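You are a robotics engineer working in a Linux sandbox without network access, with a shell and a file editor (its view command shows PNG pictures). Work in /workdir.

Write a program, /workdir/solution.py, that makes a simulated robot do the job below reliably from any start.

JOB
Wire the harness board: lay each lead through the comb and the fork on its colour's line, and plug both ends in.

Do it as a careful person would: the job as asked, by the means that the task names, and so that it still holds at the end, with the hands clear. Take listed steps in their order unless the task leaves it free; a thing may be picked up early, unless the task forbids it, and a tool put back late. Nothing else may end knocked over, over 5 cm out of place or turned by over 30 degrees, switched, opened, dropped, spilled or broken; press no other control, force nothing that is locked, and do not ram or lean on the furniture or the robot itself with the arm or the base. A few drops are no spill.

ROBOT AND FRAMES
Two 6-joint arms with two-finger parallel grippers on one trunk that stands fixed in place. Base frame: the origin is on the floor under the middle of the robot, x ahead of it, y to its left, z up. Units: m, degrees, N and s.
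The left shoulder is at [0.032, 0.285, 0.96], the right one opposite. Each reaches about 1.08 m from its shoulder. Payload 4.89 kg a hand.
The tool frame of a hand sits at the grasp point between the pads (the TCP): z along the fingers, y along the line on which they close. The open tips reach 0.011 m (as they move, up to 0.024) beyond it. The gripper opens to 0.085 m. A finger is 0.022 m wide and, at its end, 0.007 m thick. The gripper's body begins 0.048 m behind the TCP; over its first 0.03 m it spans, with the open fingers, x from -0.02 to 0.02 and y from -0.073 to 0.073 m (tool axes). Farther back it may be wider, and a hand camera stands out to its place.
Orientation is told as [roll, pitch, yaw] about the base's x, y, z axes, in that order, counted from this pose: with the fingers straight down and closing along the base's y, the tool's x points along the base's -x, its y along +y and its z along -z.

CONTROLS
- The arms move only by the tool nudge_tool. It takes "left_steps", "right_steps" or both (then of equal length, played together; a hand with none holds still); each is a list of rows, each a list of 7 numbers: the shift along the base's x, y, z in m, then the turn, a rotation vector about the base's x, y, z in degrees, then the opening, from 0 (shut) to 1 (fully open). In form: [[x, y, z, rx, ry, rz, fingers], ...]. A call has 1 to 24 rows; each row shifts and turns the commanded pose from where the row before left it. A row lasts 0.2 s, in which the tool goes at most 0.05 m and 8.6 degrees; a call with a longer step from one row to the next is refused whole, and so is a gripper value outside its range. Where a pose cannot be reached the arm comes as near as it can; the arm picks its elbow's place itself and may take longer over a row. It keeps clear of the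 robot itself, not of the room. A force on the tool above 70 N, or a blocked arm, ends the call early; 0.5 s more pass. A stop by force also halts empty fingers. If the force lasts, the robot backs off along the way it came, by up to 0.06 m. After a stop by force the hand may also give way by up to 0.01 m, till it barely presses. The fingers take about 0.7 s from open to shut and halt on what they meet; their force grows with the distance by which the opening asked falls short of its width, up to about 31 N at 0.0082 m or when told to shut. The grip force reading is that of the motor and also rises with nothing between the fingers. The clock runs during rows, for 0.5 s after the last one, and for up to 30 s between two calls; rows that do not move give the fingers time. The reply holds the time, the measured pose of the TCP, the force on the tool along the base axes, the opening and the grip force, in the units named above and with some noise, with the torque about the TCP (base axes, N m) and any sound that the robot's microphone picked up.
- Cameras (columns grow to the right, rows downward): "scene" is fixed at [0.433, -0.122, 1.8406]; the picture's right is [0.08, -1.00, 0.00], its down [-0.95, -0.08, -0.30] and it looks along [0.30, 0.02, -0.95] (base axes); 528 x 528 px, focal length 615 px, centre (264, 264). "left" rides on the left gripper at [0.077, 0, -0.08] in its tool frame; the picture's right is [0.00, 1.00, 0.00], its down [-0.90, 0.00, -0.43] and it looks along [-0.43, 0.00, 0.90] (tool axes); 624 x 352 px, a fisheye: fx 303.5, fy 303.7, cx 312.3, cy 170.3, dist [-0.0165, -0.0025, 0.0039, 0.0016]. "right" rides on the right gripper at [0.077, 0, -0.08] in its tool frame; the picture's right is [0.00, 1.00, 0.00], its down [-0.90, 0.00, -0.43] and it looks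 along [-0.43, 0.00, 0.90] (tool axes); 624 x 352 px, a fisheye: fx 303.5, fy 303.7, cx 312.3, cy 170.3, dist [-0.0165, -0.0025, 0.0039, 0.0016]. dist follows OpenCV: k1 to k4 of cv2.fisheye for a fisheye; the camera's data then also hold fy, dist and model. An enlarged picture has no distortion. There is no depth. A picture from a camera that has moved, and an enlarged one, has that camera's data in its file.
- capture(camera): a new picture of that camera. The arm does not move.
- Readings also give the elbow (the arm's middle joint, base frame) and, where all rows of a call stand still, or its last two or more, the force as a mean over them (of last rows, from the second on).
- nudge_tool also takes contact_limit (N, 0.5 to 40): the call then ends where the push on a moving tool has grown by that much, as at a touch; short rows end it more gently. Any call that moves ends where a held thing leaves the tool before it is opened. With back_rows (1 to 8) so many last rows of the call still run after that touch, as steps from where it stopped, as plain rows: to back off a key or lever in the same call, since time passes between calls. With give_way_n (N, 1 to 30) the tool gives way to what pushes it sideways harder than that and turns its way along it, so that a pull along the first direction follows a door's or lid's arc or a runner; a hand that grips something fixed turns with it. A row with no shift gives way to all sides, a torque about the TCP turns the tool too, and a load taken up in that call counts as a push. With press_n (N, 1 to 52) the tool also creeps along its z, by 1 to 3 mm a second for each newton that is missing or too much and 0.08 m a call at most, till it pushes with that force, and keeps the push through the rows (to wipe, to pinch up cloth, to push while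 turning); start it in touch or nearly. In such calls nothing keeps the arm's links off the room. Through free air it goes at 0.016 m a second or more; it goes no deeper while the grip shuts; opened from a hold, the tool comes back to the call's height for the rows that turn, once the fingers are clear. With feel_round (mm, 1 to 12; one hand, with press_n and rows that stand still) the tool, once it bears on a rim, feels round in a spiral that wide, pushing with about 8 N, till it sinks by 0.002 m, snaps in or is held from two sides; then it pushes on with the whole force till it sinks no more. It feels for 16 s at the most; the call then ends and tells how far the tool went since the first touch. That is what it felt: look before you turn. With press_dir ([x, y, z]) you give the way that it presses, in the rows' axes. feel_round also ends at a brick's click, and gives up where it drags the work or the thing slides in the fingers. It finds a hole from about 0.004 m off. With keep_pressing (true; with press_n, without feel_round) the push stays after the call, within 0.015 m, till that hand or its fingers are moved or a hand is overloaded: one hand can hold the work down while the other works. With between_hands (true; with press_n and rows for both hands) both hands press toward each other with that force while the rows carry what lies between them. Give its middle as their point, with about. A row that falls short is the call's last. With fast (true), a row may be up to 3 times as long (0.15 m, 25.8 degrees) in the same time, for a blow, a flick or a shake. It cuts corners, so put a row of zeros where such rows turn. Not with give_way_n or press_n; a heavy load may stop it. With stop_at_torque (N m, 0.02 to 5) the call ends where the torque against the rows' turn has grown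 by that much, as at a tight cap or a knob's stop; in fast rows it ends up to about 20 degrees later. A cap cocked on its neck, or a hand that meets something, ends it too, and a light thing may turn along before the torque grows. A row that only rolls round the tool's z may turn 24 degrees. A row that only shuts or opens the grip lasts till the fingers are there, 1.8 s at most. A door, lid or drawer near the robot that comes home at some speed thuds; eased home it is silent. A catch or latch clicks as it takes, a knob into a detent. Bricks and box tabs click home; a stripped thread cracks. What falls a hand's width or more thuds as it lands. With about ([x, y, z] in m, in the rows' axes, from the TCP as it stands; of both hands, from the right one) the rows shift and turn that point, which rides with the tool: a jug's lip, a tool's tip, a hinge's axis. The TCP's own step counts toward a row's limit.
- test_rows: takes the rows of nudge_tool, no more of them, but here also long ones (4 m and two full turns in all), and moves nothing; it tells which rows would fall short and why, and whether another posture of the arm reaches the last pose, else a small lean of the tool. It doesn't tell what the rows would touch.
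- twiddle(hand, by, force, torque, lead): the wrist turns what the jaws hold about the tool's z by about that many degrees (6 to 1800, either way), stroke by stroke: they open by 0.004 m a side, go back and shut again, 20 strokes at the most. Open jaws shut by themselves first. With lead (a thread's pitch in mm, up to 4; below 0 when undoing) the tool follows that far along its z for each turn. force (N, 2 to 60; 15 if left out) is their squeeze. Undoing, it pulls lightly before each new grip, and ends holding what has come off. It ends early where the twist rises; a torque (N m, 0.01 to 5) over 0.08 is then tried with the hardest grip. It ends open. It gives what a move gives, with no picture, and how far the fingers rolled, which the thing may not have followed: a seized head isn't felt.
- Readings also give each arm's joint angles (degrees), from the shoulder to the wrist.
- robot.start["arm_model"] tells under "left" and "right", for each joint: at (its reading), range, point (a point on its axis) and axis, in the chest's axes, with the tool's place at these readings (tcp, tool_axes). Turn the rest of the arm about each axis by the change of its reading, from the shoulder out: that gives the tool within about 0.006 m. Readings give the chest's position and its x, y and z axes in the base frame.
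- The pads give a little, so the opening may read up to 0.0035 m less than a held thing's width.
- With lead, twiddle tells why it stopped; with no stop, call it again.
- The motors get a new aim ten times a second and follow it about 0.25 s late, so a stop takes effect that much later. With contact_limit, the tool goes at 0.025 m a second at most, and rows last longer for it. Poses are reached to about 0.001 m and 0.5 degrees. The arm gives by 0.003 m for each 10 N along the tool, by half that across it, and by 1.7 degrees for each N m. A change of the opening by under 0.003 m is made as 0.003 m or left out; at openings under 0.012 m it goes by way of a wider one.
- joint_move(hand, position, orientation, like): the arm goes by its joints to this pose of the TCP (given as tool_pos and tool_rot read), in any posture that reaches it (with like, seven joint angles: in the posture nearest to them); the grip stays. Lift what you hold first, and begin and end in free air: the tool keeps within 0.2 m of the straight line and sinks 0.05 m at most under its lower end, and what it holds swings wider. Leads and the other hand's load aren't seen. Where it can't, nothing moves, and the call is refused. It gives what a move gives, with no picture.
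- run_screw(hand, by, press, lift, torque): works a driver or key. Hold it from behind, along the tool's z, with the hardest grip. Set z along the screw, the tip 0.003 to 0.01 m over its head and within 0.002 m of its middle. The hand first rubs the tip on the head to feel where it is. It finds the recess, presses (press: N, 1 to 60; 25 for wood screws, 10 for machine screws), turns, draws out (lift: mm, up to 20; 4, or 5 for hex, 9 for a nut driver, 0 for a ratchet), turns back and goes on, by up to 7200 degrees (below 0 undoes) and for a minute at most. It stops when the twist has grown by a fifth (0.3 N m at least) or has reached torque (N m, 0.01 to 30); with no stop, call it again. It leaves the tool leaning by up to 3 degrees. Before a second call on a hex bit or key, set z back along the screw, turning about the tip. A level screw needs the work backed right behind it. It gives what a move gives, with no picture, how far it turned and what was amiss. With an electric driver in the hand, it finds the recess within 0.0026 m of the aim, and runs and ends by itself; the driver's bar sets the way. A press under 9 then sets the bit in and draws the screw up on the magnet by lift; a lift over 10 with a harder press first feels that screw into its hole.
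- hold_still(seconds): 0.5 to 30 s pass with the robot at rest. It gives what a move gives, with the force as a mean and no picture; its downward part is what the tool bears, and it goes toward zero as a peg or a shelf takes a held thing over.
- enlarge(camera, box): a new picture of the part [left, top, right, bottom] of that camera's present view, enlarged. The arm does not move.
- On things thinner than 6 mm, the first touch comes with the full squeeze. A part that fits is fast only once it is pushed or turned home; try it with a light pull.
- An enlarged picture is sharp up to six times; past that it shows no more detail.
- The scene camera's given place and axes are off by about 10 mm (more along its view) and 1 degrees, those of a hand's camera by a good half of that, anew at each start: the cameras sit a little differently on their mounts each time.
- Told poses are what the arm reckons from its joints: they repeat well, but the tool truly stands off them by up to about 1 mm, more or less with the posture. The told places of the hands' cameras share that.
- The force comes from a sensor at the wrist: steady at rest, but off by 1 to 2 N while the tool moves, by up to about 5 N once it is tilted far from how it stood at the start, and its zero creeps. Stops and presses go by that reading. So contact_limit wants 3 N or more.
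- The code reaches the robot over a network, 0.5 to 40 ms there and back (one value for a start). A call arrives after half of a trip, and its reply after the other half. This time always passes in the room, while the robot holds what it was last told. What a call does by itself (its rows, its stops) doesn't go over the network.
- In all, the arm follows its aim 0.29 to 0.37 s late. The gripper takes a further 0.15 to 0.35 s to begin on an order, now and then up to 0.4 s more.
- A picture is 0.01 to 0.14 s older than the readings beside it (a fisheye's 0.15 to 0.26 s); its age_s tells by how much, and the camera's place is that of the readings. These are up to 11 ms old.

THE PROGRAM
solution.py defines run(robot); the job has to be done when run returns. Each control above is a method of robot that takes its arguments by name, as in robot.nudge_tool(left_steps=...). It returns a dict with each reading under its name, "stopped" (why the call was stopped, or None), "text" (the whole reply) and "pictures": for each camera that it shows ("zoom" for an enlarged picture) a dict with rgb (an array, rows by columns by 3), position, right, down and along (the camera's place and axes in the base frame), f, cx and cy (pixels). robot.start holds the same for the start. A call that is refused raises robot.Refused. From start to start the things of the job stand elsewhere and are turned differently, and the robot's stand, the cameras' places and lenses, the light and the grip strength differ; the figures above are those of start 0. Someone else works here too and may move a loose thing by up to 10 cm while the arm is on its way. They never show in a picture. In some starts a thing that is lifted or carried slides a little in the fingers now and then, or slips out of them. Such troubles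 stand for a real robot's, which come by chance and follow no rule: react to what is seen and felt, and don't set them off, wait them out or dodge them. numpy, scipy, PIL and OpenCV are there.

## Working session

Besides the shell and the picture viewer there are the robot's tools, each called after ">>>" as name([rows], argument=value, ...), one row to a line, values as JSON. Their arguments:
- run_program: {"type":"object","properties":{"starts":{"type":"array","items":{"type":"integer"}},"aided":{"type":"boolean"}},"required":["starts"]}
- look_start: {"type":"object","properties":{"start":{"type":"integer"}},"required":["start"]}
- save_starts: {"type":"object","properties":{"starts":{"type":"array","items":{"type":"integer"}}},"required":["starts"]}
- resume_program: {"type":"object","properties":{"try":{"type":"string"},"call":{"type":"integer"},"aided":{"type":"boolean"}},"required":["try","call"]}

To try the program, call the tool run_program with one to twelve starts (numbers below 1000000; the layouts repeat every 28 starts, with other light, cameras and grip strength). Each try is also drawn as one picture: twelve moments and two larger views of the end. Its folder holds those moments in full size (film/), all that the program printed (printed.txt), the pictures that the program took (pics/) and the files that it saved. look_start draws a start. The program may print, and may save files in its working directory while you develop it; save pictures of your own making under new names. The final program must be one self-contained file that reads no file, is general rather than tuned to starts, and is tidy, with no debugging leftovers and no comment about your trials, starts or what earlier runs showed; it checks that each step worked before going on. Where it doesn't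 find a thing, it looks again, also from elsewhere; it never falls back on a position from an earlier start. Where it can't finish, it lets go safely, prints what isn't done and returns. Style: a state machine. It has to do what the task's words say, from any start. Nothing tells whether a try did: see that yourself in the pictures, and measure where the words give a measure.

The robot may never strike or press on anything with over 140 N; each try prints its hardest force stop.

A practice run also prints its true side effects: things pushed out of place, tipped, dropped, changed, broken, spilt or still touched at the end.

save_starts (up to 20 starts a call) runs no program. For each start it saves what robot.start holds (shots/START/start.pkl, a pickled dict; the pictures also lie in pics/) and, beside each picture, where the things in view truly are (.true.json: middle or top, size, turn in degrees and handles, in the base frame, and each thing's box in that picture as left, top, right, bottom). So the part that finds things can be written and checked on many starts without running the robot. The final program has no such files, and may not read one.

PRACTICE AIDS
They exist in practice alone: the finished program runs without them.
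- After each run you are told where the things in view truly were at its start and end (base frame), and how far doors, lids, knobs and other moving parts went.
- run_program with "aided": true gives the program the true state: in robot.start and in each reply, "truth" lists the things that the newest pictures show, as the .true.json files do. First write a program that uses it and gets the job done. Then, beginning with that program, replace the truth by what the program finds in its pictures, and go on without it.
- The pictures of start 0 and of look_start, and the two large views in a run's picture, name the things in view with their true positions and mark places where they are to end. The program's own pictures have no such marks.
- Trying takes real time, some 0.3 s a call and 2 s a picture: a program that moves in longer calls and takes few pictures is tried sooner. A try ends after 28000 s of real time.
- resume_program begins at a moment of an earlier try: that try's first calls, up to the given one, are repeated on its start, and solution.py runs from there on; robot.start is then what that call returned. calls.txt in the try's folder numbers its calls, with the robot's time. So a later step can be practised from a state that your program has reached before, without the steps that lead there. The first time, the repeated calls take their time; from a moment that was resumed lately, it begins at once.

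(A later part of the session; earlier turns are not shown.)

```bash
cd /workdir && wc -l src/*.py && cat src/a_geometry.py && cat src/b_vision.py
```

```text
  210 src/a_geometry.py
  471 src/b_vision.py
  193 src/c_rig.py
  136 src/d_bench.py
  130 src/e_handling.py
  504 src/f_machine.py
 1644 total
"""Wires the harness board with two arms.

The board is found with the scene camera and then serves as the target on which
all three cameras are calibrated.  Each lead is taken by both plugs, plugged into
the junction, laid through the comb and its fork, and plugged into its holder.

Board frame: origin in the middle of the board's top face, y along the board
toward the junction, x across it toward the red line, z up.
Plug frame: origin in the middle of the body, y toward the nose, z through the
wide faces.  Lengths are in metres and angles in degrees.
"""
import collections
import functools
import itertools
import math

import cv2
import numpy as np
from scipy import ndimage, sparse
from scipy.optimize import least_squares
from scipy.sparse.csgraph import dijkstra
from scipy.spatial import ConvexHull
from scipy.spatial.transform import Rotation

MM = 0.001
EX, EY, EZ = np.eye(3)


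# --------------------------------------------------------------------------
# Geometry
# --------------------------------------------------------------------------

def turn(vector):
    """Rotation matrix of a rotation vector in degrees."""
    return Rotation.from_rotvec(vector, degrees=True).as_matrix()


def turn_vector(matrix):
    return Rotation.from_matrix(matrix).as_rotvec(degrees=True)


def unit(vector):
    return vector / np.maximum(np.linalg.norm(vector, axis=-1, keepdims=True), 1e-12)


def length(vector):
    return float(np.linalg.norm(vector))


def level(vector):
    return vector * (1.0, 1.0, 0.0)


def bearing(vector):
    return math.degrees(math.atan2(vector[1], vector[0]))


def mm(*values):
    return np.array(values, float) * MM


class Pose:
    """A rigid transform: place p and axes R (as columns)."""

    def __init__(self, p=(0.0, 0.0, 0.0), R=np.eye(3)):
        self.p, self.R = np.array(p, float), np.array(R, float)

    @staticmethod
    def of(six):
        return Pose(six[:3], turn(six[3:]))

    def six(self):
        return np.r_[self.p, turn_vector(self.R)]

    def __matmul__(self, other):
        return Pose(self(other.p), self.R @ other.R)

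    def __call__(self, points):
        return np.asarray(points) @ self.R.T + self.p

    def inv(self):
        return Pose(-self.p @ self.R, self.R.T)

    def shifted(self, shift):
        return Pose(self.p + shift, self.R)


def flat_plug(middle, heading):
    """Pose of a plug that lies flat with its nose toward this bearing."""
    return Pose(middle, turn((heading - 90) * EZ))


def spread(metres, degrees):
    """Standard deviations of a small rigid motion."""
    return np.r_[np.broadcast_to(metres, 3), np.broadcast_to(degrees, 3)].astype(float)


def robust_fit(residuals, start, sigma, scale):
    """Gauss-Newton with Cauchy weights and a zero-mean Gaussian prior."""
    x = np.array(start, float)
    steps = np.diag(sigma * 1e-3)
    for _ in range(5):
        r = residuals(x)
        J = np.column_stack([(residuals(x + step) - r) / 1e-3 for step in steps])
        weight = 1.0 / (scale ** 2 + r ** 2)
        x -= sigma * np.linalg.solve(J.T @ (J * weight[:, None]) + np.eye(len(x)),
                                     J.T @ (weight * r) + x / sigma)
    return x


def box_corners(low, high):
    return np.array(list(itertools.product(*zip(low, high))))


# --------------------------------------------------------------------------
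# Dimensions of the board, a lead and a finger
# --------------------------------------------------------------------------

BENCH_HEIGHTS = (0.55, 0.95)
BENCH_AREA = (mm(-220, -620), mm(400, 620))
BOARD_HALF = mm(95, 309.3)
TABLE_Z = -12 * MM
JUNCTION_BOX = (mm(-79, 254, 0), mm(79, 296, 38))
PORT_Z = 20 * MM
COMB_Y = 74.7 * MM
SLOT_PITCH = 18 * MM
PIN_HEIGHT = 42 * MM
PIN_RADIUS = 2.5 * MM
BODY_HALF = mm(9, 13, 7)
BODY_CHAMFER = 1.2 * MM
BOOT_END = mm(0, -23, 0)
CORD_RADIUS = 2 * MM
FULL_GAP = 85 * MM
FINGERTIP = 24 * MM
FINGER_WIDTH = 22 * MM


class Line:
    """One colour's way over the board: port, comb slot, fork, holder."""

    def __init__(self, name, channel, xs, ys, cord_length):
        port_x, slot_x, fork_x, holder_x = mm(*xs)
        fork_y, bend_y, holder_y = mm(*ys)
        self.name, self.channel, self.cord_length = name, channel, cord_length
        self.comb = np.array([slot_x, COMB_Y, 0.0])
        self.fork = np.array([fork_x, fork_y, 0.0])
        self.mouth = {"junction": Pose([port_x, JUNCTION_BOX[0][1], PORT_Z]),
                      "holder": Pose([holder_x, holder_y, PORT_Z], turn(180 * EZ))}
        self.label = np.array([port_x, 273.4 * MM, JUNCTION_BOX[1][2]])
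        self.holder_box = (np.array([holder_x, holder_y, 0.0]) + mm(-16, -32, 0),
                           np.array([holder_x, holder_y, 0.0]) + mm(16, 0, 36))
        self.holder = np.mean(self.holder_box, axis=0)
        self.printed = np.array([(x, y, 0.0) for x, y in (
            (port_x, JUNCTION_BOX[0][1]), (port_x, 189.4 * MM), (slot_x, COMB_Y + 35 * MM),
            (slot_x, COMB_Y - 30 * MM), (fork_x, fork_y + 30 * MM), (fork_x, fork_y - 30 * MM),
            (holder_x, bend_y), (holder_x, holder_y))])

    def seat(self, end):
        """Pose of a plug that is home at this end."""
        return self.mouth[end] @ Pose(-BODY_HALF[1] * EY)


LINES = [Line("red", 0, (60, 27, 62, 68), (-45.0, -140, -189.9), 0.443),
         Line("blue", 1, (20, 9, 20, 23), (-109.6, -215, -264.3), 0.518),
         Line("yellow", 2, (-20, -9, -20, -23), (-109.6, -215, -264.3), 0.518),
         Line("green", 3, (-60, -27, -62, -68), (-45.0, -140, -189.9), 0.443)]
LIGHT, DARK = 4, 5
PINS = np.unique(np.round([slot + side * SLOT_PITCH / 2 * EX for line in LINES
                           for slot in (line.comb, line.fork) for side in (-1, 1)], 6), axis=0)
BLOCKS = [JUNCTION_BOX] + [line.holder_box for line in LINES]


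def along_polyline(corners, spacing, margin=0.0):
    """Evenly spaced points on a polyline, away from its corners, and their tangents."""
    points, tangents = [], []
    for a, b in zip(corners[:-1], corners[1:]):
        span = length(b - a)
        for s in np.linspace(margin, span - margin, max(2, round(span / spacing))):
            points.append(a + unit(b - a) * s)
            tangents.append(unit(b - a))
    return np.array(points), np.array(tangents)


def rectangle(middle, u, v):
    return np.array([middle + a * u + b * v for a, b in ((-1, -1), (1, -1), (1, 1), (-1, 1), (-1, -1))])


class Marks:
    """Sample points of one printed stripe or edge of the board."""

    def __init__(self, corners, spacing, margin, channel, width, facing=EZ):
        self.points, self.tangents = along_polyline(corners, spacing, margin)
        self.channel, self.width, self.facing = channel, width, facing


def board_marks():
    marks = [Marks(rectangle(np.zeros(3), 89 * MM * EX, 303.25 * MM * EY), 12 * MM, 8 * MM, DARK, 0.5 * MM)]
    for line in LINES:
        marks.append(Marks(line.printed, 7 * MM, 7 * MM, line.channel, 2.4 * MM))
        marks.append(Marks(rectangle(line.label, 15.15 * MM * EX, 15.15 * MM * EY),
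                           5 * MM, 5 * MM, line.channel, None))
        for mouth in line.mouth.values():
            marks.append(Marks(rectangle(mouth.p, 7 * MM * EX, 5 * MM * EZ), 2 * MM, 1.5 * MM,
                               LIGHT, 0.8 * MM, -mouth.R[:, 1]))
    return marks


MARKS = board_marks()
BODY_CORNERS = np.array([sign * (BODY_HALF - BODY_CHAMFER * (1 - axis))
                         for sign in box_corners([-1] * 3, [1] * 3) for axis in np.eye(3)])


# --------------------------------------------------------------------------
# Pictures
# --------------------------------------------------------------------------

def told_camera(picture):
    axes = np.column_stack([picture["right"], picture["down"], picture["along"]])
    return Pose(picture["position"], Rotation.from_matrix(axes).as_matrix())


def project(picture, local):
    """Pixels of points given in the camera's own axes (pinhole or fisheye)."""
    x, y, z = np.moveaxis(local, -1, 0)
    if picture.get("model") == "fisheye":
        radius = np.maximum(np.hypot(x, y), 1e-9)
        angle = np.arctan2(radius, z)
        gain = angle * np.polyval([*picture["dist"][::-1], 1.0], angle ** 2) / radius
    else:
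        gain = 1.0 / np.maximum(z, 1e-3)
    return np.stack([picture["f"] * x * gain + picture["cx"],
                     picture.get("fy", picture["f"]) * y * gain + picture["cy"]], axis=-1) - 0.5


def sight_line(picture, pixel):
    """The direction, in the camera's own axes, that a pixel looks along."""
    offset = (np.asarray(pixel) + 0.5 - (picture["cx"], picture["cy"])) / picture["f"]
    if picture.get("model") == "fisheye":
        return np.r_[unit(offset) * math.sin(length(offset)), math.cos(length(offset))]
    return np.r_[offset, 1.0]


def sample(image, pixels):
    return cv2.remap(image, pixels[..., 0].astype(np.float32), pixels[..., 1].astype(np.float32),
                     cv2.INTER_LINEAR, borderMode=cv2.BORDER_REPLICATE)


def colour_channels(rgb):
    """How red, blue, yellow, green, light and dark each pixel is."""
    r, g, b = np.moveaxis(rgb.astype(np.float32), -1, 0)
    light = (r + g + b) / 3
    return np.stack([r - np.maximum(g, b), b - np.maximum(r, g), np.minimum(r, g) - b,
                     g - np.maximum(r, b), light, 255 - light])


def colour_masks(rgb):
    """For each of the four colours, the pixels that plainly have it."""
    chroma = colour_channels(rgb)[:4]
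    return (chroma > 0.27 * rgb.max(axis=-1) + 6) & (chroma >= chroma.max(axis=0))


def disc(radius):
    size = 2 * max(1, round(radius)) + 1
    return cv2.getStructuringElement(cv2.MORPH_ELLIPSE, (size, size))


def morph(mask, operation, radius):
    return cv2.morphologyEx(mask.astype(np.uint8), operation, disc(radius)) > 0


class View:
    """A picture with its camera's pose, and the corners of its hand's fingers, in the board frame."""

    def __init__(self, picture, camera, fingers=None):
        self.picture, self.camera, self.fingers = picture, camera, fingers
        self.rgb = np.ascontiguousarray(picture["rgb"])
        self.channels = colour_channels(self.rgb)
        self.masks = colour_masks(self.rgb)

    def pixels(self, points, camera=None):
        return project(self.picture, (camera or self.camera).inv()(points))

    def shows(self, pixels, margin=2):
        rows, columns = self.rgb.shape[:2]
        return np.all((pixels > margin) & (pixels < np.array([columns, rows]) - 1 - margin), axis=-1)

    def scale(self, points):
        """Pixels per metre at these points."""
        return self.picture["f"] / np.linalg.norm(points - self.camera.p, axis=-1)

    def hidden(self):
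        """The pixels that the blocks on the board and the camera's own fingers cover."""
        hidden = np.zeros(self.rgb.shape[:2], np.uint8)
        for corners in [box_corners(low - 1.5 * MM, high + 1.5 * MM) for low, high in BLOCKS] + (self.fingers or []):
            if self.camera.inv()(corners)[:, 2].min() > 0.01:
                cv2.fillConvexPoly(hidden, cv2.convexHull(np.round(self.pixels(corners)).astype(np.int32)), 255)
        return hidden

    def on_plane(self, pixel, z):
        """The point at height z that a pixel looks at."""
        ray = self.camera.R @ sight_line(self.picture, pixel)
        return self.camera.p + ray * (z - self.camera.p[2]) / ray[2]

    def blobs(self, channel, radius):
        """Middles and areas of the patches of a colour that hold a disc of this radius."""
        mask = morph(morph(self.masks[channel], cv2.MORPH_CLOSE, radius * 0.8), cv2.MORPH_OPEN, radius)
        _, _, stats, middles = cv2.connectedComponentsWithStats(mask.astype(np.uint8))
        return list(zip(middles[1:], stats[1:, cv2.CC_STAT_AREA]))

    def profiles(self, channel, pixels, normals, offsets):
        return sample(self.channels[channel], pixels[:, None] + offsets[None, :, None] * normals[:, None])


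def stripe_offsets(profiles, offsets, contrast):
    """Middle of the single stripe in each profile, and whether there is one."""
    base = np.maximum(profiles[:, 0], profiles[:, -1])[:, None]
    rise = profiles.max(axis=1, keepdims=True) - base
    weight = np.clip(profiles - base - 0.4 * rise, 0, None)
    single = (np.diff((weight > 0).astype(int), axis=1) == 1).sum(axis=1) == 1
    return weight @ offsets / np.maximum(weight.sum(axis=1), 1e-6), single & (rise[:, 0] > contrast)


def edge_offsets(profiles, offsets, contrast):
    """Where a colour ends for the last time in each profile, and whether it does."""
    profiles = np.maximum(profiles, 0)
    count, size = profiles.shape
    rows = np.arange(count)
    near = max(2, round(3.0 / (offsets[1] - offsets[0])))
    inside = profiles > np.maximum(0.3 * profiles.max(axis=1, keepdims=True), 0.6 * contrast)
    last = size - 1 - np.argmax(inside[:, ::-1], axis=1)
    window = np.clip(last[:, None] + np.arange(-near, near + 1), 0, size - 1)
    fall = np.clip(-np.diff(profiles[rows[:, None], window], axis=1), 0, None)
    weight = np.clip(fall - 0.3 * fall.max(axis=1, keepdims=True), 0, None)
    middles = (offsets[window[:, 1:]] + offsets[window[:, :-1]]) / 2
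    found = inside.any(axis=1) & (last < size - 2) & (fall.sum(axis=1) > 0.6 * contrast)
    return (weight * middles).sum(axis=1) / np.maximum(weight.sum(axis=1), 1e-6), found


def match_marks(view, reach):
    """The board's marks as found within reach of where the view expects them."""
    matches = []
    for marks in MARKS:
        if marks.channel >= LIGHT and reach > 2.5 * MM:
            continue
        pixels = view.pixels(marks.points)
        keep = view.shows(pixels, 6) & (unit(view.camera.p - marks.points) @ marks.facing > 0.4)
        if not keep.any():
            continue
        points, pixels = marks.points[keep], pixels[keep]
        tangents = unit(view.pixels(points + MM * marks.tangents[keep]) - pixels)
        normals = np.column_stack([-tangents[:, 1], tangents[:, 0]])
        half = (reach + (marks.width or 0) * 0.8) * view.scale(points).mean() + 2
        offsets = np.arange(-half, half, 0.5)
        profiles = view.profiles(marks.channel, pixels, normals, offsets)
        if marks.width:
            shift, found = stripe_offsets(profiles, offsets, 25 if marks.channel < LIGHT else 12)
        else:
            shift, found = edge_offsets(profiles, offsets, 40)
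        matches.append(np.c_[points, pixels + normals * shift[:, None], normals][found])
    return np.concatenate(matches) if matches else np.zeros((0, 7))


def align_view(view, reaches, sigma):
    """Moves the view's camera until the board's marks fit; gives the number that do."""
    start, x, good = view.camera, np.zeros(6), 0
    for reach in reaches:
        found = match_marks(view, reach)
        if len(found) < 12:
            view.camera = start
            return 0
< truncated lines 379-381 >
            return ((view.pixels(points, start @ Pose.of(six)) - pixels) * normals).sum(axis=1)

        x = robust_fit(residuals, x, sigma, max(0.4, 0.2 * reach * view.scale(points).mean()))
        view.camera = start @ Pose.of(x)
        good = int((np.abs(residuals(x)) < 0.7).sum())
    return good


def block_blobs(view, distance):
    """For each colour, the pixels that may be the middle of its label or holder."""
    scale = view.picture["f"] / distance
    return [[middle for middle, area in view.blobs(line.channel, 7 * MM * scale)
             if (15 * MM * scale) ** 2 < area < (65 * MM * scale) ** 2] for line in LINES]


def pair_blocks(view, blobs, within):
    """Pairs the labels and holders with the nearest blobs of their colour."""
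    pairs = []
    for line, middles in zip(LINES, blobs):
        for point in (line.label, line.holder):
            misses = [length(middle - view.pixels(point)) / view.scale(point) for middle in middles]
            if misses and min(misses) < within:
                pairs.append((point, middles[int(np.argmin(misses))]))
    return pairs


def align_to_blocks(view, pairs, sigma):
    start = view.camera
    points, pixels = map(np.array, zip(*pairs))
    x = np.zeros(6)
    for scale in (20 * MM, 4 * MM):
        x = robust_fit(lambda six: (view.pixels(points, start @ Pose.of(six)) - pixels).ravel(),
                       x, sigma, scale * view.scale(points).mean())
    view.camera = start @ Pose.of(x)


def acquire(view, distance):
    """Aligns a view whose camera pose is only roughly known; gives the number of marks that fit."""
    pairs = pair_blocks(view, block_blobs(view, distance), 70 * MM)
    if len(pairs) < 3:
        return 0
    sigma = spread(0.03, 1.5)
    align_to_blocks(view, pairs, sigma)
    return align_view(view, mm(7, 5, 3, 2, 1.2, 0.8), sigma)


def board_guesses(picture, distance):
    """Poses of the level board (base frame) that fit the coloured blocks in a picture, the likeliest first.

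    The wiring chart shows the same pattern smaller, which makes it seem to lie far below any bench.
    """
    told = told_camera(picture)
    view = View(picture, told)
    blobs = block_blobs(view, distance)
    guesses = []
    for line in LINES:
        model = line.label - line.holder
        for label, holder in itertools.permutations(blobs[line.channel], 2):
            view.camera = told
            a, b = (view.on_plane(pixel, told.p[2] - 1.0) for pixel in (label, holder))
            R = turn((bearing(a - b) - bearing(model)) * EZ)
            rough = Pose(told.p + (a - told.p) * length(model[:2]) / length(a - b) - R @ line.label, R)
            view.camera = rough.inv() @ told
            pairs = pair_blocks(view, blobs, 25 * MM) if BENCH_HEIGHTS[0] < rough.p[2] < BENCH_HEIGHTS[1] else []
            if len(pairs) < 6:
                continue
            points, pixels = map(np.array, zip(*pairs))

            def residuals(six):
                return (view.pixels(Pose.of(six)(points)) - pixels).ravel()

            x = robust_fit(residuals, np.zeros(6), spread(0.05, (0.001, 0.001, 5)), 2.0)
            guesses.append((np.sum(1 / (1 + (residuals(x) / 3) ** 2)), rough @ Pose.of(x)))
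    return [board for _, board in sorted(guesses, key=lambda guess: -guess[0])]


def solve_mounts(board, shots):
    """The board's pose and each hand camera's error on its mount.

    A shot is (hand, told camera pose in the base frame, true one in the board frame).
    """
    hands = sorted({hand for hand, _, _ in shots})

    def unpack(x):
        return (board @ Pose.of(np.r_[x[:3], 0, 0, x[3]]),
                {hand: Pose.of(x[4 + 6 * i:10 + 6 * i]) for i, hand in enumerate(hands)})

    def residuals(x):
        moved, mounts = unpack(x)
        return np.concatenate([((moved @ true).inv() @ told @ mounts[hand]).six() / spread(0.4 * MM, 0.08)
                               for hand, told, true in shots])

    sigma = np.r_[0.03, 0.03, 0.03, 2.0, np.tile(spread((0.008, 0.008, 0.016), 0.7), len(hands))]
    x = np.zeros(len(sigma))
    fit = least_squares(lambda u: np.r_[residuals(u * sigma), u], x)
    return (*unpack(fit.x * sigma), float(np.abs(residuals(fit.x * sigma)).max()))


# --------------------------------------------------------------------------
# Plugs
# --------------------------------------------------------------------------

def ring(y, radius):
    angles = np.radians(np.arange(0, 360, 20))
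    return np.column_stack([radius * np.cos(angles), np.full(len(angles), y), radius * np.sin(angles)])


NOSE_CORNERS = box_corners(mm(-6, 13, -4), mm(6, 22.5, 4))
BOOT_CORNERS = np.vstack([ring(y * MM, radius * MM) for y, radius in ((-13, 4.45), (-17, 4.15), (-23, 3.0))])
CORD_STUB = np.vstack([ring(y * MM, 2.15 * MM) for y in (-23, -40)])


def silhouette(view, plug, corners):
    """Points on a convex part's silhouette (plug frame) and their outward normals in the picture."""
    pixels = view.pixels(plug(corners))
    hull = ConvexHull(pixels).vertices
    spacing = max(2.5, 0.4 * MM * view.scale(plug.p))
    points, normals = [], []
    for i, j in zip(hull, np.roll(hull, -1)):
        edge = pixels[j] - pixels[i]
        count = max(1, round(length(edge) / spacing))
        points.append(corners[i] + np.outer((np.arange(count) + 0.5) / count, corners[j] - corners[i]))
        normals.append(np.tile(unit(np.array([edge[1], -edge[0]])), (count, 1)))
    return np.vstack(points), np.vstack(normals)


def depth_inside(view, plug, corners, points):
    """How far (m) the points appear inside a convex part's silhouette."""
    planes = ConvexHull(view.pixels(plug(corners))).equations
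    return -(view.pixels(plug(points)) @ planes[:, :2].T + planes[:, 2]).max(axis=1) / view.scale(plug.p)


def colour_outline(view, plug, tool):
    """Where the plug's colour ends in this view; the flanks that a tool's pads shade are left out."""
    points, normals = silhouette(view, plug, BODY_CORNERS)
    keep = np.ones(len(points), bool)
    if tool is not None:
        x, _, z = (tool.inv() @ plug)(points).T
        keep &= (np.abs(points[:, 0]) < 7.7 * MM) | (np.abs(x) > FINGER_WIDTH / 2 + MM) | (z > FINGERTIP - MM)
    toward_nose = unit(plug.inv()(view.camera.p))[1]
    parts = []
    if abs(toward_nose) > 0.15:
        near = NOSE_CORNERS if toward_nose > 0 else BOOT_CORNERS
        keep &= depth_inside(view, plug, near, points) < -0.8 * MM
        edge, outward = silhouette(view, plug, near)
        over_body = depth_inside(view, plug, BODY_CORNERS, edge) > 0.8 * MM
        parts.append((edge[over_body], -outward[over_body]))
    if toward_nose < -0.15:
        edge, outward = silhouette(view, plug, CORD_STUB)
        over_boot = (edge[:, 1] > -23.1 * MM) & (np.abs(edge[:, 0]) < 1.5 * MM)
        parts.append((edge[over_boot], outward[over_boot]))
    points, normals = map(np.vstack, zip((points[keep], normals[keep]), *parts))
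    shown = view.shows(view.pixels(plug(points)), 4)
    return points[shown], normals[shown]


def fit_plug(view, channel, start, sigma, reaches, tool=None):
    """The plug's pose fitted to the outline of its colour, and the share of the outline that fits."""
    x, share = np.zeros(6), 0.0
    scale = view.scale(start.p)
    for reach in reaches:
        plug = start @ Pose.of(x)
        points, normals = colour_outline(view, plug, tool)
        if len(points) < 12:
            return start, 0.0
        pixels = view.pixels(plug(points))
        offsets = np.arange(-reach * scale - 3, reach * scale + 3, 0.5)
        shift, found = edge_offsets(view.profiles(channel, pixels, normals, offsets), offsets, 18)
        if found.sum() < 12:
            return start, 0.0
        edge = pixels + normals * shift[:, None]

        def residuals(six):
            return ((view.pixels((start @ Pose.of(six))(points)) - edge) * normals).sum(axis=1)[found]

        x = robust_fit(residuals, x, sigma, max(1.0, 0.25 * reach * scale))
        share = float((np.abs(residuals(x)) < max(1.0, 0.3 * MM * scale)).sum() / len(points))
    return start @ Pose.of(x), share


def best_plug_fit(view, channel, starts, sigma, tool=None):
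    """The best of the fits from several starts; it stops at one that fits well."""
    best = (starts[0], 0.0)
    for start in starts:
        best = max(best, fit_plug(view, channel, start, sigma, mm(3, 2, 1, 0.5, 0.35), tool), key=lambda fit: fit[1])
        if best[1] > 0.88:
            break
    return best


# --------------------------------------------------------------------------
# The bench seen from above
# --------------------------------------------------------------------------

def ground_z(points):
    """Height of the board or the table under these points."""
    return np.where(np.all(np.abs(points[..., :2]) < BOARD_HALF, axis=-1), 0.0, TABLE_Z)


class Plan:
    """Views redrawn as seen from above, at a height over the board and the table."""

    def __init__(self, views, low, high, height, cell=MM):
        self.low, self.cell = np.array(low[:2]), cell
        x, y = np.meshgrid(np.arange(low[0], high[0], cell), np.arange(low[1], high[1], cell), indexing="ij")
        self.points = np.dstack([x, y, np.zeros_like(x)])
        self.points[..., 2] = ground_z(self.points) + height
        self.seen = np.zeros(x.shape, bool)
        self.rgb = np.zeros(x.shape + (3,), np.uint8)
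        for view in views:
            pixels = view.pixels(self.points)
            new = view.shows(pixels) & (sample(view.hidden(), pixels) == 0) & ~self.seen
            self.rgb[new] = sample(view.rgb, pixels)[new]
            self.seen |= new
        self.masks = colour_masks(self.rgb)
        self.light = self.rgb.max(axis=-1).astype(np.float32)

    def cells(self, points):
        """Column and row of these points."""
        return (np.asarray(points)[..., 1::-1] - self.low[::-1]) / self.cell

    def at(self, image, points):
        return sample(np.asarray(image, np.float32), self.cells(points))

    def plugs(self, channel):
        """(score, pose) of every patch of this colour with a dark nose and boot, best first."""
        solid = morph(self.masks[channel], cv2.MORPH_OPEN, 5 * MM / self.cell)
        count, labels = cv2.connectedComponents(solid.astype(np.uint8))
        headings = np.arange(0, 360, 3)
        ahead = np.array([turn(heading * EZ)[:, 0] for heading in headings])[:, None]
        aside = np.cross(ahead, EZ)
        colourless = self.seen & ~self.masks.any(axis=0)
        coloured = self.masks[channel].astype(np.float32)
        found = []
        for label in range(1, count):
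            patch = self.points[labels == label]
            if not 150 < len(patch) * (self.cell / MM) ** 2 < 1300:
                continue
            middle = patch.mean(axis=0)

            def mean(image, ys, xs):
                x, y = np.array(list(itertools.product(xs, ys))).T[..., None] * MM
                return self.at(image, middle + x * aside + y * ahead).mean(axis=1)

            around = max(np.percentile(mean(self.light, [36, 42], [0]), 60), 40.0)
            dark = np.clip(1.7 - 2 * self.light / around, 0, 1) * colourless + 0.3 * ~self.seen
            nose, boot = mean(dark, [16, 18, 20], [-3, 0, 3]), mean(dark, [-16, -18, -20], [-1, 1])
            score = (nose + boot + np.minimum(nose, boot) + mean(coloured, [-26, -28, -30], [-1, 0, 1])
                     - mean(coloured, [18, 22, 26], [-1, 0, 1]))
            best = int(np.argmax(ndimage.gaussian_filter1d(score, 1.5, mode="wrap")))
            if score[best] > 1.2:
                found.append((float(score[best]), flat_plug(middle, headings[best])))
        return sorted(found, key=lambda entry: -entry[0])

    def trace(self, channel, a, b):
        """The way from a to b that keeps best to this colour, as points."""
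        stride = 2
        cost = np.select([self.masks[channel], ~self.seen, self.masks.any(axis=0)], [1.0, 2.5, 5.0], 10.0)
        cost, points = cost[::stride, ::stride], self.points[::stride, ::stride].reshape(-1, 3)
        index = np.arange(cost.size).reshape(cost.shape)
        inner = index[1:-1, 1:-1].ravel()
        steps = [(inner + row * cost.shape[1] + column, math.hypot(row, column))
                 for row, column in ((0, 1), (1, -1), (1, 0), (1, 1))]
        weights = np.concatenate([(cost.flat[inner] + cost.flat[outer]) * span for outer, span in steps])
        graph = sparse.csr_matrix((weights, (np.tile(inner, 4), np.concatenate([outer for outer, _ in steps]))),
                                  shape=(cost.size, cost.size))
        first, last = (inner[np.argmin(np.linalg.norm(level(points[inner] - end), axis=1))] for end in (a, b))
        before = dijkstra(graph, directed=False, indices=first, return_predecessors=True)[1]
        way = [last]
        while way[-1] != first:
            way.append(before[way[-1]])
        return points[way]


def locate_plug(view, channel, guess):
    """The pose of the plug near the guess, however it lies, or None."""
    plan = Plan([view], guess.p - 0.06, guess.p + 0.06, BODY_HALF[2], 0.5 * MM)
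    patches = sorted((pose for _, pose in plan.plugs(channel)), key=lambda pose: length(pose.p - guess.p))
    starts = [rough @ Pose(mm(0, 0, rise), turn([pitch, roll, 0])) for rough in patches[:1] + [guess]
              for pitch, roll, rise in ((0, 0, 0), (0, 90, 2), (0, 25, 3), (0, -25, 3), (15, 0, 4), (-15, 0, 4))]
    plug, share = best_plug_fit(view, channel, starts, spread(mm(5, 5, 2), (6, 8, 10)))
    if plug.R[2, 2] < 0:
        plug = plug @ Pose(R=turn(180 * EY))
    return plug if share > 0.65 else None


def shows_seated(views, line, end):
    """Whether the views show this socket's plug, with its dark boot where it is when pushed home."""
    seat = line.seat(end)
    body = seat(np.array(list(itertools.product(mm(-4, 0, 4), mm(-9, -6, -3), BODY_HALF[2:]))))
    boot = seat(np.array([mm(0, y, 3.5) for y in (-18, -19, -20)]))
    view = min(views, key=lambda view: np.abs(view.pixels(seat.p) / view.rgb.shape[1::-1] - 0.5).max())
    on_body, on_boot = (sample(view.channels[line.channel], view.pixels(points)[None]).mean() for points in (body, boot))
    coloured = sample(view.masks[line.channel].astype(np.float32), view.pixels(body)[None]).mean()
    return coloured > 0.5 and on_boot < 0.4 * on_body


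def cord_offset(view, channel, gate, height):
    """How far along x from the gate's middle the cord seems to pass at this height, or None.

    The printed line has the cord's colour but is too thin to hold the disc.
    """
    plan = Plan([view], gate - mm(60, 10, 0), gate + mm(60, 10, 0), height, 0.2 * MM)
    radius = 1.5 * MM * (1 - height / view.camera.p[2])
    cord = morph(morph(plan.masks[channel], cv2.MORPH_CLOSE, 3), cv2.MORPH_OPEN, radius / plan.cell)
    labels, count = ndimage.label(cord[:, cord.shape[1] // 2])
    offsets = [plan.points[labels == label, 0, 0].mean() - gate[0] for label in range(1, count + 1)]
    return min(offsets, key=abs, default=None)
```

```bash
cd /workdir && cat src/c_rig.py && cat src/d_bench.py
```

```text
# --------------------------------------------------------------------------
# The robot, addressed in the board frame
# --------------------------------------------------------------------------

HANDS = ("left", "right")
SIDE = {"left": 1, "right": -1}
FINGERS_DOWN = np.diag([-1.0, 1.0, -1.0])
CAMERA_MOUNT = Pose((0.077, 0.0, -0.08))
CAMERA_LOOK = unit(np.array([-0.43, 0.0, 0.90]))
FINGER_SECTIONS = np.array([(0, 11, 7), (4.5, 7.5, 13.5), (10, 11, 7), (16, 7.5, 13.5), (23, 11, 7), (32, 15, 14),
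                            (38, 15, 30), (50, 15, 39), (62, 18, 48), (78, 20, 58)]) * MM
CAMERA_SECTIONS = np.array([(96, 60, 78), (107, 60, 92), (135, 72, 105)]) * MM
MAX_YAW = 135.0
ROW_SHIFT, ROW_TURN, ROWS_PER_CALL = 0.046, 8.0, 24


class Trouble(Exception):
    """A step did not work out."""


def attitude(yaw, lean=(0.0, 0.0, 0.0)):
    """Tool axes: fingers down, turned by yaw, then leaned by a level rotation vector."""
    return turn(lean) @ turn(yaw * EZ) @ FINGERS_DOWN


def yaw_and_lean(R):
    axis = np.cross(-EZ, R[:, 2])
    lean = unit(axis) * math.degrees(math.atan2(length(axis), -R[2, 2]))
    return bearing((turn(-lean) @ R @ FINGERS_DOWN)[:, 0]), lean


def between(a, b, share):
    """A tool pose part way from a to b; the wrist never turns through its back."""
    (yaw_a, lean_a), (yaw_b, lean_b) = yaw_and_lean(a.R), yaw_and_lean(b.R)
    return Pose(a.p + share * (b.p - a.p),
                attitude(yaw_a + share * (yaw_b - yaw_a), lean_a + share * (lean_b - lean_a)))


def looking_at(point, distance, R):
    """The tool pose with these axes whose camera has the point in its middle."""
    return Pose(point - R @ (CAMERA_MOUNT.p + distance * CAMERA_LOOK), R)


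def outline(rise, xs, ys):
    """Points round a section of the hand, at a height over the fingertips (tool frame)."""
    middle = np.array([np.mean(xs), np.mean(ys), FINGERTIP - MM - rise])
    return along_polyline(rectangle(middle, np.ptp(xs) / 2 * EX, np.ptp(ys) / 2 * EY), 2.5 * MM + rise / 12)[0]


def finger_points(gap):
    """Points on each of the two fingers at this opening."""
    return [np.vstack([outline(rise, (-half, half), (side * gap / 2, side * (gap / 2 + thickness)))
                       for rise, half, thickness in FINGER_SECTIONS]) for side in (-1, 1)]


@functools.lru_cache(maxsize=32)
def hand_points(gap):
    camera = [outline(rise, (near, far), mm(-17, 17)) for rise, near, far in CAMERA_SECTIONS]
    return np.vstack(finger_points(gap) + camera)


class Arm:
    """Link lengths of one arm, taken from the robot's model of it."""

    def __init__(self, model, chest):
        points, axes = np.array(model["point"]), np.array(model["axis"])
        tool_z = np.array(model["tool_axes"])[2]
        wrist = points[6] + tool_z * ((points[5] - points[6]) @ tool_z)
        self.shoulder = chest + points[0]
        self.tool = length(np.array(model["tcp"]) - wrist)
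        self.offset = (wrist - points[0]) @ axes[1]
        self.wrist_link = abs((wrist - points[5]) @ axes[5])
        self.span = sum(length(np.cross(points[i] - points[j], axes[1])) for i, j in ((3, 1), (4, 3)))

    def slack(self, tool):
        """How much farther the arm could stretch than this pose (base frame) needs."""
        wrist = tool.p - self.tool * tool.R[:, 2] - self.shoulder
        heading = math.radians(bearing(wrist)) - math.asin(np.clip(self.offset / length(wrist[:2]), -1, 1))
        across = np.array([-math.sin(heading), math.cos(heading), 0.0])
        link = unit(np.cross(tool.R[:, 2], across))
        return self.span - length(wrist - self.offset * across - self.wrist_link * link)


class Rig:
    """Moves the hands and takes calibrated views."""

    def __init__(self, robot):
        self.robot, self.reading = robot, robot.start
        self.board = Pose()
        self.scene_error = Pose()
        self.mount_error = {hand: Pose() for hand in HANDS}
        self.aim = {hand: self.told(hand) for hand in HANDS}
        self.opening = {hand: 1.0 for hand in HANDS}
        chest = np.array(robot.start["chest position"])
        self.arms = {hand: Arm(robot.start["arm_model"][hand], chest) for hand in HANDS}
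        self.lens = dict(robot.start["pictures"])
        self.lens_on_tool = {hand: self.told(hand).inv() @ told_camera(self.lens[hand]) for hand in HANDS}

    def told(self, hand):
        R = Rotation.from_euler("xyz", self.reading[hand + "_tool_rot"], degrees=True).as_matrix()
        return Pose(self.reading[hand + "_tool_pos"], R @ FINGERS_DOWN)

    def tool(self, hand):
        return self.board.inv() @ self.told(hand)

    def gap(self, hand):
        return self.reading[hand + "_finger_gap"]

    def force(self, hand):
        return np.array(self.reading[hand + "_wrist_force"]) @ self.board.R

    def slack(self, hand, tool):
        return self.arms[hand].slack(self.board @ tool)

    def within_reach(self, hand, tool, pivot=None):
        """The pose, leaned about the pivot as little as the arm's length needs."""
        pivot = tool.p if pivot is None else pivot
        outward = unit(level(pivot - self.board.inv()(self.arms[hand].shoulder)))
        for angle in range(0, 56, 2):
            leaned = Pose(pivot, turn(angle * np.cross(outward, EZ))) @ tool.shifted(-pivot)
            if self.slack(hand, leaned) > 12 * MM:
                return leaned
        raise Trouble(f"a place is out of the {hand} hand's reach")

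    def move(self, paths, gaps=None, step=ROW_SHIFT, settle=0, loaded=False, **options):
        """Takes each hand through its list of poses, in step with the other.

        Rows count from where the hand was found after the last move; if that one ended
        loaded, with the arm sprung, they count from where it was told to be.
        Gives the reason why the robot stopped early, or None.
        """
        for hand, gap in (gaps or {}).items():
            self.opening[hand] = min(1.0, gap / FULL_GAP)
        poses = {hand: [self.aim[hand]] for hand in paths}
        for targets in zip(*paths.values()):
            legs = {hand: (poses[hand][-1], self.board @ target) for hand, target in zip(paths, targets)}
            count = max(self._row_count(a, b, step) for a, b in legs.values())
            for hand, (a, b) in legs.items():
                poses[hand] += [between(a, b, (i + 1) / count) for i in range(count)]
        for hand in paths:
            poses[hand] += [poses[hand][-1]] * settle
        for first in range(0, len(next(iter(poses.values()))) - 1, ROWS_PER_CALL):
            stopped = self._play({hand: poses[hand][first:first + ROWS_PER_CALL + 1] for hand in paths}, loaded, options)
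            if stopped:
                return stopped
        return None

    @staticmethod
    def _row_count(a, b, step):
        (yaw_a, lean_a), (yaw_b, lean_b) = yaw_and_lean(a.R), yaw_and_lean(b.R)
        swing = math.hypot(yaw_b - yaw_a, length(lean_b - lean_a)) + 0.3 * length(lean_b - lean_a)
        return max(1, math.ceil(length(b.p - a.p) / step), math.ceil(swing / ROW_TURN))

    def _play(self, poses, loaded, options):
        rows = {hand + "_steps": [[*map(float, b.p - a.p), *map(float, turn_vector(b.R @ a.R.T)), self.opening[hand]]
                                  for a, b in zip(path[:-1], path[1:])] for hand, path in poses.items()}
        self.reading = self.robot.nudge_tool(**rows, **options)
        self.aim = {hand: self.told(hand) for hand in HANDS}
        if self.reading["stopped"]:
            return self.reading["stopped"]
        for hand, path in poses.items():
            if loaded:
                self.aim[hand] = path[-1]
            elif length(self.aim[hand].p - path[-1].p) > 15 * MM:
                return f"the {hand} hand fell short"
        return None

    def go(self, hand, *poses, gap=None, **options):
        return self.move({hand: list(poses)}, None if gap is None else {hand: gap}, **options)

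    def grip(self, hands, gap):
        self.move({hand: [self.tool(hand)] for hand in hands}, {hand: gap for hand in hands})

    def _camera(self, name, told):
        if name == "scene":
            return self.board.inv() @ self.scene_error @ told
        mount = self.told(name) @ CAMERA_MOUNT
        return self.board.inv() @ mount @ self.mount_error[name] @ mount.inv() @ told

    def enlarge(self, name, point, width):
        """A view that shows about this width around the point."""
        lens = self.lens[name]
        told = told_camera(lens) if name == "scene" else self.told(name) @ self.lens_on_tool[name]
        local = self._camera(name, told).inv()(point)
        rows, columns = lens["rgb"].shape[:2]
        half = min(lens["f"] * width / length(local) / 2, rows / 2 if name == "scene" else 0.4 * rows)
        middle = np.clip(project(lens, local), half, np.array([columns, rows]) - half)
        box = [int(round(value)) for value in (*(middle - half), *(middle + half))]
        picture = self.robot.enlarge(camera=name, box=box)["pictures"]["zoom"]
        fingers = None if name == "scene" else [self.tool(name)(finger) for finger in finger_points(self.gap(name))]
        return View(picture, self._camera(name, told_camera(picture)), fingers)


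# --------------------------------------------------------------------------
# What lies on the bench, and where a hand has room
# --------------------------------------------------------------------------

PLUG_CORNERS = np.vstack([BODY_CORNERS, NOSE_CORNERS, BOOT_CORNERS])
PLUG_FOOTPRINT = np.array(list(itertools.product(mm(*range(-11, 12, 2)), mm(*range(-24, 25, 2)), [0.0])))


def find_card(plan):
    """The cells of the plan that the chart covers (a large white area behind the board) and the ends of its foot."""
    beside = plan.seen & np.any(np.abs(plan.points[..., :2]) > BOARD_HALF + 8 * MM, axis=-1)
    grey = plan.rgb.min(axis=-1)
    on_board = plan.seen & (ground_z(plan.points) == 0)
    near = beside & np.all(np.abs(plan.points[..., :2]) < BOARD_HALF + 70 * MM, axis=-1)
    white = beside & (plan.points[..., 0] > 0) & (grey > (np.median(grey[on_board]) + np.median(grey[near])) / 2)
    labels, _ = ndimage.label(morph(morph(white, cv2.MORPH_CLOSE, 4), cv2.MORPH_OPEN, 4))
    areas = np.bincount(labels.ravel(), minlength=2)[1:]
    card = np.zeros(grey.shape, np.uint8)
    if areas.max() < 4000:
        return card > 0, None
    hull = cv2.convexHull(np.argwhere(labels == areas.argmax() + 1)[:, ::-1].astype(np.int32))
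    cv2.fillConvexPoly(card, hull, 1)
    corners = [plan.points[row, column] for column, row in cv2.approxPolyDP(hull, 6, True)[:, 0]]
    middle = np.mean(corners, axis=0)
    sides = [sorted(side, key=lambda end: end[1]) for side in zip(corners, corners[1:] + corners[:1])]
    return card > 0, max((side for side in sides if np.cross(side[1] - side[0], middle - side[0])[2] < 0),
                         key=lambda side: side[1][1] - side[0][1] - abs(side[1][0] - side[0][0]))


class Bench:
    """The loose plugs and cords, and the height of everything, from a set of views."""

    def __init__(self, views, seated):
        self.plan = plan = Plan(views, *BENCH_AREA, BODY_HALF[2])
        self.card, self.card_foot = find_card(plan)
        plan.masks &= ~self.card
        plan.seen &= ~self.card
        self.seated = [line.seat(end) for line in LINES for end in seated[line]]
        self.cords = {}
        self.plugs = {line: self._loose_plugs(line, seated[line]) for line in LINES}

    def _loose_plugs(self, line, seated):
        """The plugs of this lead that are in no socket, from left to right; none unless all are seen."""
        found = [(score, plug) for score, plug in self.plan.plugs(line.channel)
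                 if all(length(level(plug.p - seat.p)) > 15 * MM for seat in self.seated)][:4]
        found += [(math.inf, line.seat(end)) for end in seated]
        pairs = [(a, b) for a, b in itertools.combinations(found, 2)
                 if length(a[1](BOOT_END) - b[1](BOOT_END)) < line.cord_length + 25 * MM]
        if seated:
            return [a[1] for a, b in pairs if a[0] < math.inf == b[0]][:1] if len(seated) == 1 else []
        best, plugs = -math.inf, []
        for (score_a, a), (score_b, b) in pairs[:3]:
            cord = self.plan.trace(line.channel, a(1.15 * BOOT_END), b(1.15 * BOOT_END))
            merit = score_a + score_b + 8 * self.plan.at(self.plan.masks[line.channel], cord[None]).mean()
            if merit > best:
                best, plugs, self.cords[line] = merit, [a, b], cord
        return sorted(plugs, key=lambda plug: -plug.p[1])

    def burden(self, line):
        """How much of the other loose leads lies on this one's cord, or on the board where it is to go."""
        cord, burden = self.cords.get(line), 0.0
        for other, its_cord in self.cords.items():
            if other is line or cord is None:
                continue
            burden += 0.6 * np.any(np.all(np.abs(its_cord[:, :2]) < BOARD_HALF - 12 * MM, axis=1))
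            covered = self.plan.at(self.plan.masks[other.channel], cord[None])[0] > 0.5
            runs, count = ndimage.label(ndimage.binary_dilation(covered, iterations=5))
            for run in range(1, count + 1):
                middle = cord[runs == run].mean(axis=0)
                if min(length(level(plug.p - middle)) for plug in self.plugs[other]) < 28 * MM:
                    burden += 0.3
                elif np.linalg.norm(level(its_cord - middle), axis=1).min() < 8 * MM:
                    burden += 1.0
        return burden

    def snag(self, line):
        """Where this lead's cord is caught in the slit along the chart's foot, or None.

        Gives the nearer end of the slit, the way out through it, and how far in the cord is caught.
        """
        if self.card_foot is None or line not in self.cords:
            return None
        right, left = self.card_foot
        along, width = unit(left - right), length(left - right)
        places, depths = ((self.cords[line] - right) @ axis for axis in (along, np.cross(along, EZ)))
        behind = (places > 0) & (places < width) & (depths > 0)
        if not np.any(depths[behind] > 5 * MM):
            return None
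        if places[behind].mean() < width / 2:
            return right, -along, places[behind].max()
        return left, along, width - places[behind].min()

    def relief(self, line, others):
        """The heights round a plug of this lead; others are that lead's further plugs."""
        return Relief(self, line, others + self.seated
                      + [plug for other in LINES if other is not line for plug in self.plugs[other]])


class Relief:
    """A height map of the bench, a little widened, for one plug to be handled in."""

    def __init__(self, bench, line, plugs):
        self.plan = plan = bench.plan
        self.ground = ground_z(plan.points).astype(np.float32)
        height = self.ground.copy()
        for other in LINES:
            if other is not line:
                printed = np.zeros(height.shape, np.uint8)
                cv2.polylines(printed, [np.round(plan.cells(other.printed)).astype(np.int32)], False, 1, 11)
                cords = plan.masks[other.channel] & (printed == 0)
                height[cords] = self.ground[cords] + 2 * CORD_RADIUS
        solids = [box_corners(*block) for block in BLOCKS]
        solids += [pin + box_corners(mm(-2.5, -2.5, 0), (PIN_RADIUS, PIN_RADIUS, PIN_HEIGHT)) for pin in PINS]
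        solids += [plug(part) for plug in plugs for part in (BODY_CORNERS * 1.15, NOSE_CORNERS, BOOT_CORNERS, CORD_STUB)]
        for corners in sorted(solids, key=lambda corners: corners[:, 2].max()):
            cv2.fillConvexPoly(height, cv2.convexHull(np.round(plan.cells(corners)).astype(np.int32)),
                               float(corners[:, 2].max()))
        depth = cv2.distanceTransform(bench.card.astype(np.uint8), cv2.DIST_L2, 3) * plan.cell
        self.height = cv2.dilate(np.maximum(height, TABLE_Z + 4 * depth), disc(1))

    def _under(self, image, points):
        column, row = np.round(self.plan.cells(points)).astype(int).T
        return image[np.clip(row, 0, image.shape[0] - 1), np.clip(column, 0, image.shape[1] - 1)]

    def clearance(self, points):
        """How far the lowest of these points is above what lies under it."""
        return float((points[:, 2] - self._under(self.height, points)).min())

    def bare(self, plug):
        """Whether the plug would rest on plain ground that has been seen."""
        points = plug(PLUG_FOOTPRINT)
        return bool(np.all(self._under(self.height, points) < ground_z(plug.p) + 0.1 * MM)
                    and np.all(self._under(self.ground, points) > ground_z(plug.p) - 0.1 * MM)
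                    and np.all(self._under(self.plan.seen, points)))
```

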